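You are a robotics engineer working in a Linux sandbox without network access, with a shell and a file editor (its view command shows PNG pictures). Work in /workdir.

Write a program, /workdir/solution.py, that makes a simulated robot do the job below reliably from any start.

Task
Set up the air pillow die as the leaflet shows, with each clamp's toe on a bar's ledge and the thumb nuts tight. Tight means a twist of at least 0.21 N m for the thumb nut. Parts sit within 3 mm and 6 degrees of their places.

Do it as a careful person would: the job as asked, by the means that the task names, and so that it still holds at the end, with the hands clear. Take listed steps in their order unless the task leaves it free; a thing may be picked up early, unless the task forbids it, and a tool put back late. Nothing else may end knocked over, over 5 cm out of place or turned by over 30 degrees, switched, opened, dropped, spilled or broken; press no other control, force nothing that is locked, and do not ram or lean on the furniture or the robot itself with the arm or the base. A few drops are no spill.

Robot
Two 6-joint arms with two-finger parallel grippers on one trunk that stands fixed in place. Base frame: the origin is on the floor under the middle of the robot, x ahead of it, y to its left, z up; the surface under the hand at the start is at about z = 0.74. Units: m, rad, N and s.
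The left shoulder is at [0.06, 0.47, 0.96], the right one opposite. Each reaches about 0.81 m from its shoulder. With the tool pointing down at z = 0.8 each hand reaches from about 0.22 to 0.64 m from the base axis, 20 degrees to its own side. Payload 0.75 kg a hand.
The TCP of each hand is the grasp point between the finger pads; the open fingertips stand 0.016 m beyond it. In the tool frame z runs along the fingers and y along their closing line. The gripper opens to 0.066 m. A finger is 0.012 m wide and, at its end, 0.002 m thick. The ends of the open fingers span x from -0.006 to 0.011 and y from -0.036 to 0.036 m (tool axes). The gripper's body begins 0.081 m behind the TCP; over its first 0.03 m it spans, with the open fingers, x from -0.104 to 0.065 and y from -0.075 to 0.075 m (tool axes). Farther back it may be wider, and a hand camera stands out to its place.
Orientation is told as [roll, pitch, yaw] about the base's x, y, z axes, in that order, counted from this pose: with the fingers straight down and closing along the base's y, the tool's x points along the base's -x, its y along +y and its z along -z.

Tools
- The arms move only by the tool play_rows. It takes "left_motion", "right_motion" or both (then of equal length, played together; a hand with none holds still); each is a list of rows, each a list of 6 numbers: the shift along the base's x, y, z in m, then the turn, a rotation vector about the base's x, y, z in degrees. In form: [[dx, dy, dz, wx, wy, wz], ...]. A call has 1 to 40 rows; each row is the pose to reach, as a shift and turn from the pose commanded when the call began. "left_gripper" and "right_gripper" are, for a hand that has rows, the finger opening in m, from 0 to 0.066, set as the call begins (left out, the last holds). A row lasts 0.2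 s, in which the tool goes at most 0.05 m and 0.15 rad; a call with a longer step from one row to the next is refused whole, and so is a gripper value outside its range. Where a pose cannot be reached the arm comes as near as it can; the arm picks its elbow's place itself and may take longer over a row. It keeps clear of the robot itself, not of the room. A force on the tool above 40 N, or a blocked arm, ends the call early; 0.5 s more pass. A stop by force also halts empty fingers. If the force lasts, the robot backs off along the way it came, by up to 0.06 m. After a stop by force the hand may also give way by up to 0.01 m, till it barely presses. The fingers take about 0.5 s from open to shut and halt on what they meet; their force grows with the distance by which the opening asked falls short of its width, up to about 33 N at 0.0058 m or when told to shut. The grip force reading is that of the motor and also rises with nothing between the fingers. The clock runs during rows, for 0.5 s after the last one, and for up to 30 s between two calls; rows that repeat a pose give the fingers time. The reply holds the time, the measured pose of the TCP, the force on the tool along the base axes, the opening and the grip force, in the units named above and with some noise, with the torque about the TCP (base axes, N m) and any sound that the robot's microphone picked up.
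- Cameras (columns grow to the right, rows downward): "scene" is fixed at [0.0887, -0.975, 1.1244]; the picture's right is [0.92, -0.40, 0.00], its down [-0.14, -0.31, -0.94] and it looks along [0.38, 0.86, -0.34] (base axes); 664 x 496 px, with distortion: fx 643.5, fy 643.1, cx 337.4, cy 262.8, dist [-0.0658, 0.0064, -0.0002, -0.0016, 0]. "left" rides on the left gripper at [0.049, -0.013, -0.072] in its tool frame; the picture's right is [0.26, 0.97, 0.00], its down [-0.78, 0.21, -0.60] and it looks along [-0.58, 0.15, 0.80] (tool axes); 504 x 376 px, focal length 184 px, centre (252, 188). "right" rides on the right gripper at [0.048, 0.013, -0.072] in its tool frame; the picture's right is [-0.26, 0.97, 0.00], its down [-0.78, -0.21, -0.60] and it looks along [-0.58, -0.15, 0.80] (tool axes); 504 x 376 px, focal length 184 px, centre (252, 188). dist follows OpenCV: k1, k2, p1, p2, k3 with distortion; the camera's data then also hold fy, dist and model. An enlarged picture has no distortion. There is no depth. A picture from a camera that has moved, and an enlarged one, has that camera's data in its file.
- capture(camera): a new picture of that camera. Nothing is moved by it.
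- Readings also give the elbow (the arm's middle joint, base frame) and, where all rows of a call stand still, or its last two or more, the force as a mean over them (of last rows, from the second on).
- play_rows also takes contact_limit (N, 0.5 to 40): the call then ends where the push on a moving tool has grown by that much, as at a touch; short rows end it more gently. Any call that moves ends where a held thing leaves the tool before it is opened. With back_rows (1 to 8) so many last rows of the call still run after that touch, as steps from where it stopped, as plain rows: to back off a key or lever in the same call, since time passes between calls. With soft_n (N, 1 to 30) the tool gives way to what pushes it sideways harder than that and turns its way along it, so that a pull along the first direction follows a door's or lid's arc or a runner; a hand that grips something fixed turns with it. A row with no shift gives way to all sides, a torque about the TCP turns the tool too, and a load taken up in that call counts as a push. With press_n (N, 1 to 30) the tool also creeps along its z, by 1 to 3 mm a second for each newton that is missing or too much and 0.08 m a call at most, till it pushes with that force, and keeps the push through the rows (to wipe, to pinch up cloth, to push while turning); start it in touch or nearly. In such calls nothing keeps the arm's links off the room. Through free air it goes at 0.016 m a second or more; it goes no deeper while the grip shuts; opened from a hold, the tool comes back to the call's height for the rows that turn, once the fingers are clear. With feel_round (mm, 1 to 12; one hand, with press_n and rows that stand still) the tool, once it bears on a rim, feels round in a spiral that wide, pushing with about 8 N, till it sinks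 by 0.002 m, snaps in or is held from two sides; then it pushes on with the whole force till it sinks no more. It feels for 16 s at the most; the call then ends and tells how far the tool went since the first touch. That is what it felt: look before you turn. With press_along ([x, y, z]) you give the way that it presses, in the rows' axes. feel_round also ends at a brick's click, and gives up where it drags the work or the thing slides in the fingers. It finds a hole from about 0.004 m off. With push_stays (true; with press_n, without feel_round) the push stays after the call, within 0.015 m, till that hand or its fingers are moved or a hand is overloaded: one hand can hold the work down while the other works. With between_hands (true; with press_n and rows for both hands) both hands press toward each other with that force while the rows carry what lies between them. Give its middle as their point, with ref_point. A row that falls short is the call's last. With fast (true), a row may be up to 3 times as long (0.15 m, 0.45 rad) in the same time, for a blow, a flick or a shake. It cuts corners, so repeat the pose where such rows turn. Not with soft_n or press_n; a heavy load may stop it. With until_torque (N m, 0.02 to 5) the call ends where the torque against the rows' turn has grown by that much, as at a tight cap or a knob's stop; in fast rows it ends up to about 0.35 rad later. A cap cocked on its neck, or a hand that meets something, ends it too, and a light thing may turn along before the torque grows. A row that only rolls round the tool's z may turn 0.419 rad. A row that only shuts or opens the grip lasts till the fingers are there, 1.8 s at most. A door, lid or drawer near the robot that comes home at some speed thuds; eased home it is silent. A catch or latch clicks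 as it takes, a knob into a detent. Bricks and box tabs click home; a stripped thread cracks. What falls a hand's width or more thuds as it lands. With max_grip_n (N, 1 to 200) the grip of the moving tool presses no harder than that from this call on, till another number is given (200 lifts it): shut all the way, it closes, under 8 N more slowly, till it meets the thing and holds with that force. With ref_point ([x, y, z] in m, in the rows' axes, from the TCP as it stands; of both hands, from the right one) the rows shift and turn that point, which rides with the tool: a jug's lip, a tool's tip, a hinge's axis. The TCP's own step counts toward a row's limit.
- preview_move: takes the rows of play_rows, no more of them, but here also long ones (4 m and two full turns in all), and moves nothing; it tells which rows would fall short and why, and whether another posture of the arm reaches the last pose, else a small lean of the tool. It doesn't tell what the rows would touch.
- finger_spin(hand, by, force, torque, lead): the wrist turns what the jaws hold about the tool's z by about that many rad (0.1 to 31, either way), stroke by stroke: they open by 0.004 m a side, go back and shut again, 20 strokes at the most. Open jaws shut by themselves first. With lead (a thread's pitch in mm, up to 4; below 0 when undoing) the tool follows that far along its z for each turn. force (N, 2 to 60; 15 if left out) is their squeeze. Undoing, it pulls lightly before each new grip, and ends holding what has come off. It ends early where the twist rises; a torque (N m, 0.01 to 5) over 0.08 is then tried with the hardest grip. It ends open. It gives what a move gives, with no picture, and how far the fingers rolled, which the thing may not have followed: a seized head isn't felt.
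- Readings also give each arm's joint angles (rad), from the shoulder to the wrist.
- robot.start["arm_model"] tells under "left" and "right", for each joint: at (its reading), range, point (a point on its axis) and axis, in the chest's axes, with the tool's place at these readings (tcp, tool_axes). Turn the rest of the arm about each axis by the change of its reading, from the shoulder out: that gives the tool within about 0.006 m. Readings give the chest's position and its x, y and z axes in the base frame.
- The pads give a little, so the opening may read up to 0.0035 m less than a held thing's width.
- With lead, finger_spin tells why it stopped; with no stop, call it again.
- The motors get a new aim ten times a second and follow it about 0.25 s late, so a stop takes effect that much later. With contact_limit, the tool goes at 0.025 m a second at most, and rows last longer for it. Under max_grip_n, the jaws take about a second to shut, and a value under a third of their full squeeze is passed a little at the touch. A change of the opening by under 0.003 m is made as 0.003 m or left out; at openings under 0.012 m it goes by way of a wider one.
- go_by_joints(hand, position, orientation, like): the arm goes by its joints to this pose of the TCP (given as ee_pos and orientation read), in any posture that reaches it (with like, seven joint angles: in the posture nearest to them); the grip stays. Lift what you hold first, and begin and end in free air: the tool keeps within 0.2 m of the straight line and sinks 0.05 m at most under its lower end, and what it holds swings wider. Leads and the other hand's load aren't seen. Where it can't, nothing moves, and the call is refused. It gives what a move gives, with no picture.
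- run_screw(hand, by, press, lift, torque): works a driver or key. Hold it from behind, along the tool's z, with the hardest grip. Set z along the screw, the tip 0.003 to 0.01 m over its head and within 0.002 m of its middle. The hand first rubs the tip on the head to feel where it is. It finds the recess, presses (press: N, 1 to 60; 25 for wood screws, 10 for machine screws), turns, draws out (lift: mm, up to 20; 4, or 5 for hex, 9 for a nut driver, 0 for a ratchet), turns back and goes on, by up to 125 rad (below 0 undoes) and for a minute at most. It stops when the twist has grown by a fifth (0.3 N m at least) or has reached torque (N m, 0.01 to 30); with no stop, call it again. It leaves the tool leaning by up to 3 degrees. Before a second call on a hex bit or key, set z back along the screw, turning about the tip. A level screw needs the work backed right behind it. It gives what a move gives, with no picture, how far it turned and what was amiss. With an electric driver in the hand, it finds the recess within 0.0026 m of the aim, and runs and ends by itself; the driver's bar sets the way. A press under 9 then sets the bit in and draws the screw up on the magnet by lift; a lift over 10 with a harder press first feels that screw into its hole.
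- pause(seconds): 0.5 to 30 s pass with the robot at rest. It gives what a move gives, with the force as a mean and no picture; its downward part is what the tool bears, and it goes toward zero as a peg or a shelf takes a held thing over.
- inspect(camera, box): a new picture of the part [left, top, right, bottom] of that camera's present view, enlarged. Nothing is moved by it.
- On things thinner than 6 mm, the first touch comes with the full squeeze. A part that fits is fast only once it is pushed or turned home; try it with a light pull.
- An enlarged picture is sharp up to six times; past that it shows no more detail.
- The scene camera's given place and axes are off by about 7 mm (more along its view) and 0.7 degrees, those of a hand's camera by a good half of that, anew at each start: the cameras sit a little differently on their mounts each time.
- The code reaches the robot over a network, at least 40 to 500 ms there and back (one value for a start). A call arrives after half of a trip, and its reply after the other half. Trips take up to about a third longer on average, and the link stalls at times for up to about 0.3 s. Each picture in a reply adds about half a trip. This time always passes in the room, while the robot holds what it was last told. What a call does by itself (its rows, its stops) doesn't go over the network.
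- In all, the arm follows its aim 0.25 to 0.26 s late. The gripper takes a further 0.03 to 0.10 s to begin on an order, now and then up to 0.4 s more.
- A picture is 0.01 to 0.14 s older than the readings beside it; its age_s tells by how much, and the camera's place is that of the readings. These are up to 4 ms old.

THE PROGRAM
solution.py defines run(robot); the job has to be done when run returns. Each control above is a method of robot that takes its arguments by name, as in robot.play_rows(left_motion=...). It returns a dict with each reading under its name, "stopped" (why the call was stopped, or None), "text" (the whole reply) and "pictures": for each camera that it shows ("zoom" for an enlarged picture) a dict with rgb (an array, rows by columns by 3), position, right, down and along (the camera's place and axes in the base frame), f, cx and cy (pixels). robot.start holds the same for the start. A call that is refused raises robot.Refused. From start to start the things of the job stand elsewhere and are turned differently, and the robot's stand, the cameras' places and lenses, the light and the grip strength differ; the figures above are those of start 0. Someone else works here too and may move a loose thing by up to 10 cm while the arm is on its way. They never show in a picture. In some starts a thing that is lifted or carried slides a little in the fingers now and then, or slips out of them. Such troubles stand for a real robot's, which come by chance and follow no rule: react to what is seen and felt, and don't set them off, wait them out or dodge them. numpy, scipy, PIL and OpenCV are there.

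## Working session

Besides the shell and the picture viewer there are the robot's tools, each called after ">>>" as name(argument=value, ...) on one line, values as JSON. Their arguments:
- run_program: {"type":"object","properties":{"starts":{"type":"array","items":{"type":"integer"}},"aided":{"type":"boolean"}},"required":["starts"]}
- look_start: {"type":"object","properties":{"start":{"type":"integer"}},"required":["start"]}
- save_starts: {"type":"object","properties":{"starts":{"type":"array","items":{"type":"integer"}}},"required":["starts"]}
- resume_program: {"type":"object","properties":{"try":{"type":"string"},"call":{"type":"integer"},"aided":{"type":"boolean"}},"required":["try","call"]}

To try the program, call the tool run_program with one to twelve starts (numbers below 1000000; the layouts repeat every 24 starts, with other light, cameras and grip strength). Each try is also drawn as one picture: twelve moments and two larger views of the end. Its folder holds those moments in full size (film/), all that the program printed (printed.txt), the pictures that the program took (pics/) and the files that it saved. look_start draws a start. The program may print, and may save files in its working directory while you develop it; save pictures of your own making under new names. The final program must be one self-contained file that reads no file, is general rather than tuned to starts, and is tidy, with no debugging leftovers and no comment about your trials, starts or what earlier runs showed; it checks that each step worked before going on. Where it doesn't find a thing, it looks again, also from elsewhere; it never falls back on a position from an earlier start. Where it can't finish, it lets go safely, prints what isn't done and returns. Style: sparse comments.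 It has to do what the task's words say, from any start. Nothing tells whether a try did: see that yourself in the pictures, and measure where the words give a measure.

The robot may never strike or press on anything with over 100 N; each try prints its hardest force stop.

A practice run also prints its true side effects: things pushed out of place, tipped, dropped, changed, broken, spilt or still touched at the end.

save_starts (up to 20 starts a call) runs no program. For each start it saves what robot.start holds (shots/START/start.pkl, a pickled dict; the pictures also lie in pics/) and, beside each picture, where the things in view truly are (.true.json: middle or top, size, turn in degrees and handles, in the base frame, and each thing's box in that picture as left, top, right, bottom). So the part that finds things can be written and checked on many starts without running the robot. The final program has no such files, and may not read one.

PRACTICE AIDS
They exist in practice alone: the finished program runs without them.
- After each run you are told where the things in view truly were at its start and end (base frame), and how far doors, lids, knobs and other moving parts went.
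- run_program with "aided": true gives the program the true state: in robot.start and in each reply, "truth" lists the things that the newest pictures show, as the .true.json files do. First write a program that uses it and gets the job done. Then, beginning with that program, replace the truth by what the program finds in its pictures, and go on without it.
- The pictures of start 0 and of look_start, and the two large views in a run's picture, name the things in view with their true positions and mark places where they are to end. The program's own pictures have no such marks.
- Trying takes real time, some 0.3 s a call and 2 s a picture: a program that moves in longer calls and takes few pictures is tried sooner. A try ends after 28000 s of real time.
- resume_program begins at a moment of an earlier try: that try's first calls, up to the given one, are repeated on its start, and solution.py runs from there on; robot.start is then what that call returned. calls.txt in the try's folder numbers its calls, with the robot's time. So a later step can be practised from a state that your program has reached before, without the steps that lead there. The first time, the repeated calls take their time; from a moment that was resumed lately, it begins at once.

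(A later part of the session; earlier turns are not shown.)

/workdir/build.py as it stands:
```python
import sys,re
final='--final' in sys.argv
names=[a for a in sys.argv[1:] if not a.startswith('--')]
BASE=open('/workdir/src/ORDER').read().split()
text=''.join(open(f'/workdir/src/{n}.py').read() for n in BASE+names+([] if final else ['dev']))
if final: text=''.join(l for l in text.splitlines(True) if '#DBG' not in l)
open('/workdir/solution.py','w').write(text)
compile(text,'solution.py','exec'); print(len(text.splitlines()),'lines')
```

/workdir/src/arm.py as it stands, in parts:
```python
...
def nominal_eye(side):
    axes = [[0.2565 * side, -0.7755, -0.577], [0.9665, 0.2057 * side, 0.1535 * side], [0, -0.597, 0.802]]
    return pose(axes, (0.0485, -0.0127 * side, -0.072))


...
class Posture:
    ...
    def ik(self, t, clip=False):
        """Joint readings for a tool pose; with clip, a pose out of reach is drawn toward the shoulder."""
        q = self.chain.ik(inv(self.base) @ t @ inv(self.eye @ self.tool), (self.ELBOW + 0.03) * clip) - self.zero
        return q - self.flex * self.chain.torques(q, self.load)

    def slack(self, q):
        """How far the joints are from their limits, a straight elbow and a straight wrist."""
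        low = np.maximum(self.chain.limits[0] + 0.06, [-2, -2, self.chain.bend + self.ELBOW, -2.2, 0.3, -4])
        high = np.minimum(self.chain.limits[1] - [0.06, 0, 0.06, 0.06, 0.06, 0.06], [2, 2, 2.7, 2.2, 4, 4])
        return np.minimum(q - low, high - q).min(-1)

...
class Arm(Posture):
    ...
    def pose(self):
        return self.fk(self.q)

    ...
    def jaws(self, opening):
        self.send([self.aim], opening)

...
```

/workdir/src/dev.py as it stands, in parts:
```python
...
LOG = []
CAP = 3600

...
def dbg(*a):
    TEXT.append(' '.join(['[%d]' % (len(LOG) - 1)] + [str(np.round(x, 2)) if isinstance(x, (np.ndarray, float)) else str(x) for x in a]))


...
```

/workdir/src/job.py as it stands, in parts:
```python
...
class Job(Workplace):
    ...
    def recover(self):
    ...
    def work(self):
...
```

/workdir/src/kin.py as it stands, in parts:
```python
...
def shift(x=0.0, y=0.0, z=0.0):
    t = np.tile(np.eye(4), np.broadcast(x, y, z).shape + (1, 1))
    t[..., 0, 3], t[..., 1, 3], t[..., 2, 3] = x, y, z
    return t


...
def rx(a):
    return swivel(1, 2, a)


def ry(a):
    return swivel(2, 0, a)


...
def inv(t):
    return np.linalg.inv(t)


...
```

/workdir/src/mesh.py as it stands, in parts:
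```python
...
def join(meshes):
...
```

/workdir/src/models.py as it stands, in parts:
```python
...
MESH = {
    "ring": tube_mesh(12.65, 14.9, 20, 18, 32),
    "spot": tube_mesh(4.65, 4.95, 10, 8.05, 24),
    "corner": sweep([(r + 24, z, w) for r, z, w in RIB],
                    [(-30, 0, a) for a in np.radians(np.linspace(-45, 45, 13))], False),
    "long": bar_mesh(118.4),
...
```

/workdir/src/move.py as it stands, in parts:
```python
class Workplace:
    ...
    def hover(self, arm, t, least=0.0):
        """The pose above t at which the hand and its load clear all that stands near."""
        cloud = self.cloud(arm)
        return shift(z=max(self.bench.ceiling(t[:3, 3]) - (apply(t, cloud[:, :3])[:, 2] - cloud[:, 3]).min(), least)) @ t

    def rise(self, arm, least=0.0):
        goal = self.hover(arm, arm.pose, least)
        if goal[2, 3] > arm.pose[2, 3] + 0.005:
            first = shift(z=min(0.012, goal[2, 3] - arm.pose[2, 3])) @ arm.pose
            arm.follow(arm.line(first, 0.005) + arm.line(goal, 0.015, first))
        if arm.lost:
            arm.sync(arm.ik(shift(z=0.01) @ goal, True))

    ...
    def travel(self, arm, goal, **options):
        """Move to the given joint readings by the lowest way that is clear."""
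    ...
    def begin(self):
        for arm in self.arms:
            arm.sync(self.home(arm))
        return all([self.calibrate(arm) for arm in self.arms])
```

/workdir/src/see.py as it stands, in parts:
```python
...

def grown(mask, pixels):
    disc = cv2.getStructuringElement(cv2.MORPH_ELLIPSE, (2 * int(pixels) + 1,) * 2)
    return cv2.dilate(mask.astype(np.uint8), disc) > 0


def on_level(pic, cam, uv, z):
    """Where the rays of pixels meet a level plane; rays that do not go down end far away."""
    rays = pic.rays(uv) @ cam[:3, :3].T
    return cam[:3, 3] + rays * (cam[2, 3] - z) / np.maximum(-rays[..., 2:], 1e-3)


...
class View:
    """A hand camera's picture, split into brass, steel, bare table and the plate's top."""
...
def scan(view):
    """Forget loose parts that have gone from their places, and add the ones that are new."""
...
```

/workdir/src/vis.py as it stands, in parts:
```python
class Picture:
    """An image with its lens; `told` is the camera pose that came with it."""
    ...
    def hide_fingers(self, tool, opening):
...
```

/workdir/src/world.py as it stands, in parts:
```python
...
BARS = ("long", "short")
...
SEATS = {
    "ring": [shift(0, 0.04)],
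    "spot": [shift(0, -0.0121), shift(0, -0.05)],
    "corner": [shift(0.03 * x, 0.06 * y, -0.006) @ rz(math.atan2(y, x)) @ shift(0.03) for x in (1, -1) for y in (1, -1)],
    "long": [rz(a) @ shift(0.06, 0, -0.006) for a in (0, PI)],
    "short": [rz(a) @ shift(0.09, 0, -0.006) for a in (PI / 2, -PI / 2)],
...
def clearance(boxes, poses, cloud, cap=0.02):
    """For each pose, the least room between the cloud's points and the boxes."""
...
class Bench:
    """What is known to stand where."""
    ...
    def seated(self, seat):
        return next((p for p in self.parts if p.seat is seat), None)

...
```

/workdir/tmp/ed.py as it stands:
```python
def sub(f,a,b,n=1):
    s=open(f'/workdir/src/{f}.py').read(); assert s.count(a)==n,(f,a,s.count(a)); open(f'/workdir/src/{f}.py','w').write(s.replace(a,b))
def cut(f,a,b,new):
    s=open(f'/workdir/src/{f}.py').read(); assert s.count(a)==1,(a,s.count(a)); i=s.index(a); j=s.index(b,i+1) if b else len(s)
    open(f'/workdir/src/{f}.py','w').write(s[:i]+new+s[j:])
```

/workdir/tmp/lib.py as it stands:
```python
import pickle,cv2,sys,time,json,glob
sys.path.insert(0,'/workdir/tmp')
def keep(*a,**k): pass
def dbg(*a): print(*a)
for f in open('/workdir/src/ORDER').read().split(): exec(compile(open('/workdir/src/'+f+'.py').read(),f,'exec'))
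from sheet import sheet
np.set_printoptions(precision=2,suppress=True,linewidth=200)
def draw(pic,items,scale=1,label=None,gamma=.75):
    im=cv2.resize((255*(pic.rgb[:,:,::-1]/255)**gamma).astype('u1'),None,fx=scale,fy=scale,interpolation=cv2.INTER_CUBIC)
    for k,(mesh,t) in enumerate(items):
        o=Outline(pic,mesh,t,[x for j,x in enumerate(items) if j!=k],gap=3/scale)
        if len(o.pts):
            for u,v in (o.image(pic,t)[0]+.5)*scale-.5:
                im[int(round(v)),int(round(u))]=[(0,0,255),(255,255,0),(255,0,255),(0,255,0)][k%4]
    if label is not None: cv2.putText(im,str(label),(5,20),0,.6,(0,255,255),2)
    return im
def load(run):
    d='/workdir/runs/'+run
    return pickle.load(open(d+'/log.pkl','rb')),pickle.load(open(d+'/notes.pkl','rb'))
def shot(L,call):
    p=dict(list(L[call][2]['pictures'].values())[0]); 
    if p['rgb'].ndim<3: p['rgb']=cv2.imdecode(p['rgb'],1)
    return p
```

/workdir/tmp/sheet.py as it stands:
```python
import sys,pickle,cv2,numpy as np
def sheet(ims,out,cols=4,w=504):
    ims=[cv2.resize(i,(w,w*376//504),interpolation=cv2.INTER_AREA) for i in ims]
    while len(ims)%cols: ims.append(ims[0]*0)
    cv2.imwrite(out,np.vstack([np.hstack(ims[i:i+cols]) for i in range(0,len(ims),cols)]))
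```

View /workdir/tmp/a.png

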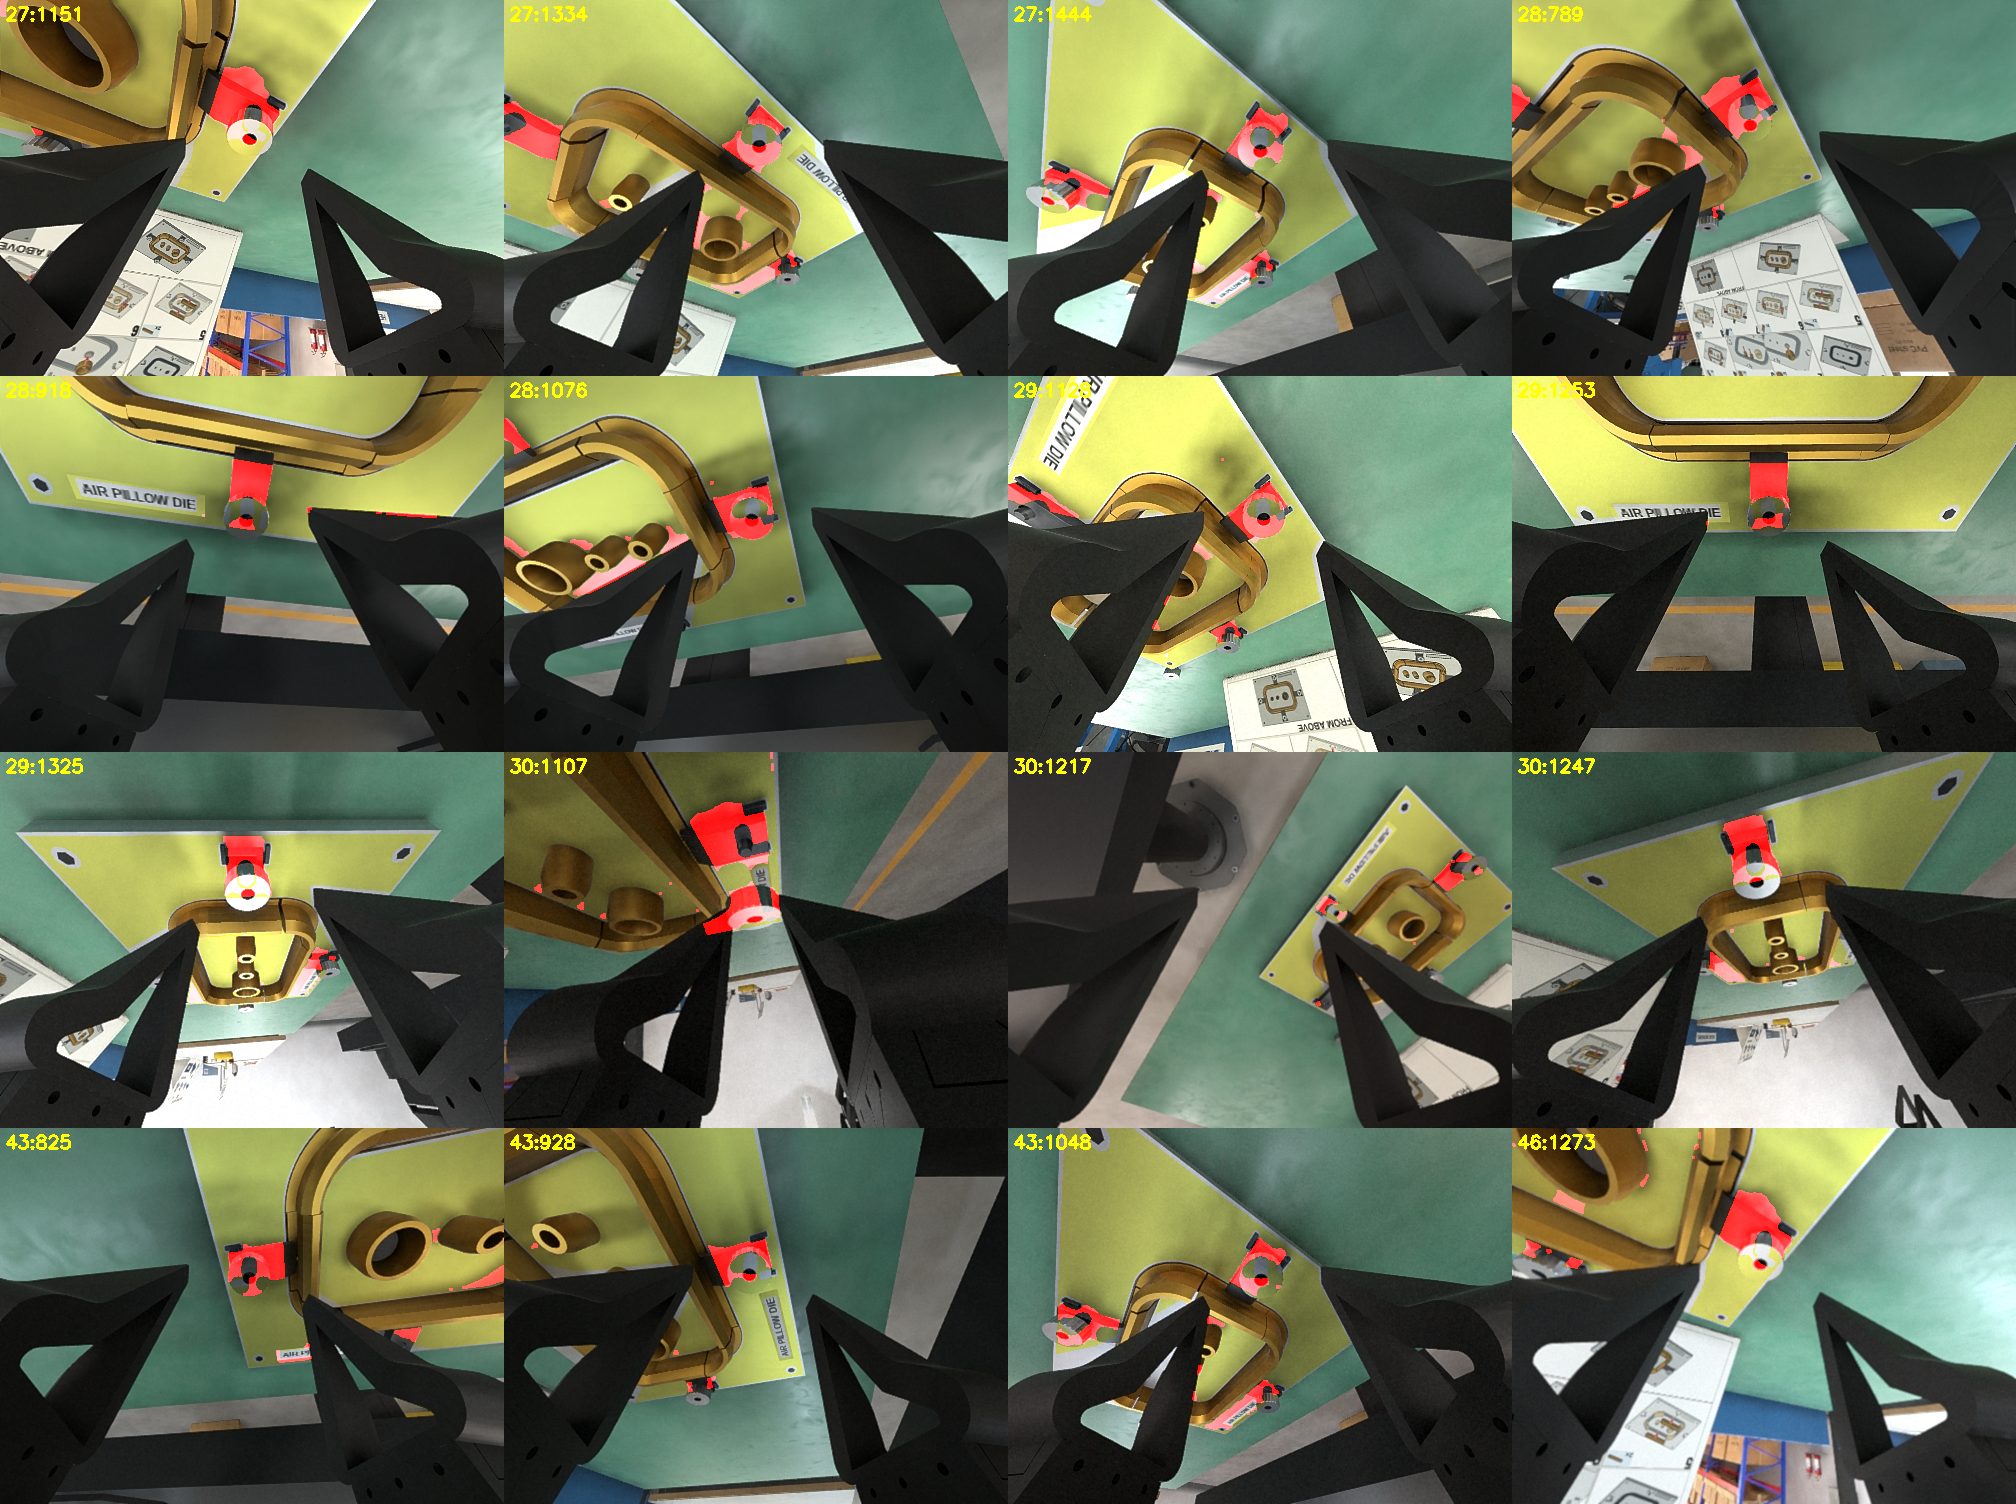

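```bash
cd /workdir && cat > tmp/t1.py <<'E'
exec(open('/workdir/tmp/ed.py').read())
cut('see',"def grown(mask, pixels):","def on_level(",'''def grown(mask, pixels):
    return cv2.distanceTransform((mask == 0).astype(np.uint8), cv2.DIST_L2, 5) < int(pixels) + 0.5


''')
sub('dev',"CAP = 3600","CAP = globals().get('CAP', 5000)")
E
python tmp/t1.py
cat > src/e11.py <<'E'


CAP = 2600
PICKED = [("ring", 0), ("spot", 0), ("corner", 2), ("corner", 3), ("long", 1), ("short", 0), ("clamp", 2), ("clamp", 1), ("nut", 2), ("nut", 1)]


class Chaos(Job):
    def deliver(self, arm, seat, may_seat=True):
        if self.due:
            self.due, rng, kind = False, self.rng, arm.held.kind
            self.rise(arm)
            boxes, cloud = self.bench.boxes(), self.cloud(arm)
            for _ in range(200):
                place = rng.uniform([-.13, -.17], [.1, .17]) if rng.random() < .6 else arm.pose[:2, 3] * rng.uniform(.5, 1) + rng.normal(0, .02, 2)
                t = shift(*place, 0) @ shift(*-arm.pose[:2, 3], 0) @ arm.pose @ ry(rng.uniform(-.8, .8)) @ rx(rng.uniform(-.5, .5) * (kind in BARS))
                t = self.hover(arm, shift(z=-.1) @ t)
                if arm.slack(arm.ik(t)) > .05 and clearance(boxes, t, cloud) > .008 and t[2, 2] < -.55 and place[0] > -.17:
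                    self.travel(arm, arm.ik(t))
                    break
            dbg("CHAOS", kind, (arm.pose @ inv(arm.grasp))[:3, 3] * 1000, (arm.pose @ inv(arm.grasp))[2, :3])
            arm.jaws(.06)
            arm.jaws(0)
        super().deliver(arm, seat, may_seat)

    def open_seats(self):
        return [] if self.bench.seated(self.now[1]) or self.active.reply["time_s"] > self.until else [self.now]

    def search(self, near=None, variant=0):
        if self.active.reply["time_s"] < self.until: super().search(near, variant)

    def inspect(self, *a):
        if self.active.reply["time_s"] < self.until: return super().inspect(*a)


def run(robot):
    job = Chaos(robot)
    job.rng, job.until = np.random.default_rng(int(abs(robot.start["left_ee_pos"][0]) * 1e6)), 1e9
    job.begin()
    job.search()
    job.search = lambda near=None, variant=0: near is None or Chaos.search(job, near, variant)
    out = []
    for kind, i in PICKED:
        t0 = job.active.reply["time_s"]
        job.now, job.due, job.until = (kind, SEATS[kind][i]), True, t0 + 300
        job.work()
        ok = bool(job.bench.seated(SEATS[kind][i]))
        out.append("%s %s %.0f" % (kind, "ok" if ok else "FAIL", job.active.reply["time_s"] - t0))
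        dbg("RESULT", out[-1])
        job.due = False
        try:
            job.recover()
            if job.active.held: job.deliver(job.active, SEATS[kind][i], False)
        except Upset: pass
        job.bench.mislaid, job.bench.last_seen = set(), None
    print("; ".join(out))
E
python build.py job e11
```

```text
2217 lines
```

```bash
cd /workdir && cat > tmp/t1.py <<'E'
exec(open('/workdir/tmp/ed.py').read())
sub('e11',"        job.work()\n","        try: job.work()\n        except TimeoutError: break\n        except Exception: dbg(_tb.format_exc()); print(_tb.format_exc()[-300:])\n")
sub('e11',"        except Upset: pass\n","        except TimeoutError: break\n        except Exception: dbg(_tb.format_exc())\n")
E
python tmp/t1.py; python build.py job e11
cat > tmp/t.py <<'E'
exec(open('/workdir/tmp/lib.py').read())
class A: pass
def fakearm(L,c,cam,side,opening):
    a=A(); a.tool=inv(nominal_eye(side)); a.camera=lambda q:cam; a.q=0; a.held=None; wide=shot(L,c)
    def picture(b):
        s=dict(wide)
        if b is not None:
            k=504/(b[2]-b[0]); s['f']=wide['f']*k; s['cx']=(wide['cx']-b[0])*k; s['cy']=(wide['cy']-b[1])*k
            s['rgb']=cv2.warpAffine(wide['rgb'],np.array([[k,0,(.5-b[0])*k-.5],[0,k,(.5-b[1])*k-.5]]),(504,376),flags=cv2.INTER_CUBIC)
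        pic=Picture(s); pic.hide_fingers(a.tool,opening); a.last=pic; return pic
    a.picture=picture; return a
ims=[]
def keep(tag,**k):
    if tag=='fit': ims.append(draw(arm.last,[(MESH[k['kind']],k['t'])],1,f"{c} {k['kind']}"))
for r,kind,lo in ((38,'corner',238),(48,'long',376)):
    L,N=load(f'025_start{r}')
    ns=[n for n in N if n['tag']=='plate' and n['good'] and n['call']>lo][:3]
    for n in ns:
        c=n['call']; b=Bench(np.eye(4)); b.mislaid={kind}; arm=fakearm(L,c,inv(n['fit']['t']),1 if n['hand']=='left' else -1,.066)
        t0=time.time(); scan(View(b,arm)); print(r,c,time.time()-t0)
sheet(ims[:24],'tmp/a.png',cols=6,w=336)
E
python tmp/t.py 2>&1 | cut -c1-150
```

```text
2220 lines
identify ('corner', False) [50.78 80.75 10.98] [-0.02  0.    1.  ] 45.0883085072129 1.3406581232948591
identify None None None None 1.15
identify ('ring', True) [-0.59 38.92 11.34] [-0. -0.  1.] -0.0025789684663226832 1.2802781609062512
identify None None None None 1.15
identify None None None None 1.15
identify None None None None 1.15
identify ('short', True) [ 23.41 342.06  -0.17] [-0. -0.  1.] -92.00893670157562 1.3155110992053183
identify None None None None 1.15
identify ('long', True) [-115.43  414.6    -0.33] [ 0.01 -0.01  1.  ] 165.30689687026367 1.3106939708078733
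38 239 38.6404230594635
identify None None None None 1.15
identify None None None None 1.15
identify None None None None 1.15
identify None None None None 1.15
identify ('corner', False) [50.8  80.33 12.4 ] [-0.01  0.    1.  ] 44.88371575154684 1.3128240983341914
identify None None None None 1.157789053859184
identify None None None None 1.15
identify None None None None 1.15
identify None None None None 1.15
identify None None None None 1.15
identify None None None None 1.15
38 242 41.16559028625488
identify None None None None 1.15
identify None None None None 1.15
identify None None None None 1.15
identify None None None None 1.15
identify None None None None 1.15
identify ('long', True) [-174.87  228.28   -0.31] [0.01 0.   1.  ] 154.7348405686295 1.3853641765253544
38 249 25.85311245918274
identify None None None None 1.15
identify ('long', False) [-54.44   0.61   5.31] [-1.    0.07 -0.06] 135.4173886263114 1.2076468204177084
identify None None None None 1.15
identify ('ring', True) [ 1.03 40.5  12.39] [0.01 0.   1.  ] -0.00032003469623672915 1.1686677786801598
identify None None None None 1.15
identify ('short', True) [ 84.37 386.44  -0.58] [0.01 0.   1.  ] 17.96562351435029 1.2980855784861054
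identify None None None None 1.15
48 380 23.82747483253479
identify None None None None 1.15
identify ('long', False) [ 64.8  -13.64  38.7 ] [ 0.52  0.03 -0.85] -179.35683620643889 1.2430723754156117
identify ('ring', True) [-0.13 40.72 12.17] [-0.01  0.    1.  ] 0.0005314171645005314 1.1708980255303365
identify None None None None 1.15
identify None None None None 1.15
identify ('long', True) [-54.44   1.13   8.71] [ 1. -0.  0.] -174.14859047302522 1.3611632631976478
identify None None None None 1.15
identify ('nut', True) [ 207.24 -174.71   -8.97] [ 0. -0.  1.] -0.00014911539507958942 1.3391088921546135
identify ('nut', True) [-157.03 -254.75   -8.92] [-0. -0.  1.] -0.00035181744706201857 1.369298146389059
48 383 26.7068133354187
identify None None None None 1.15
identify ('long', False) [-56.54   3.2    6.19] [-0.82 -0.   -0.57] 4.85313474759541 1.1854650512480125
identify None None None None 1.15
identify None None None None 1.15
identify None None None None 1.15
identify None None None None 1.15
identify ('clamp', True) [ -90.87 -208.41  -11.16] [-0.  0.  1.] -49.12025083681004 1.3979158074394689
48 387 23.878052949905396
```

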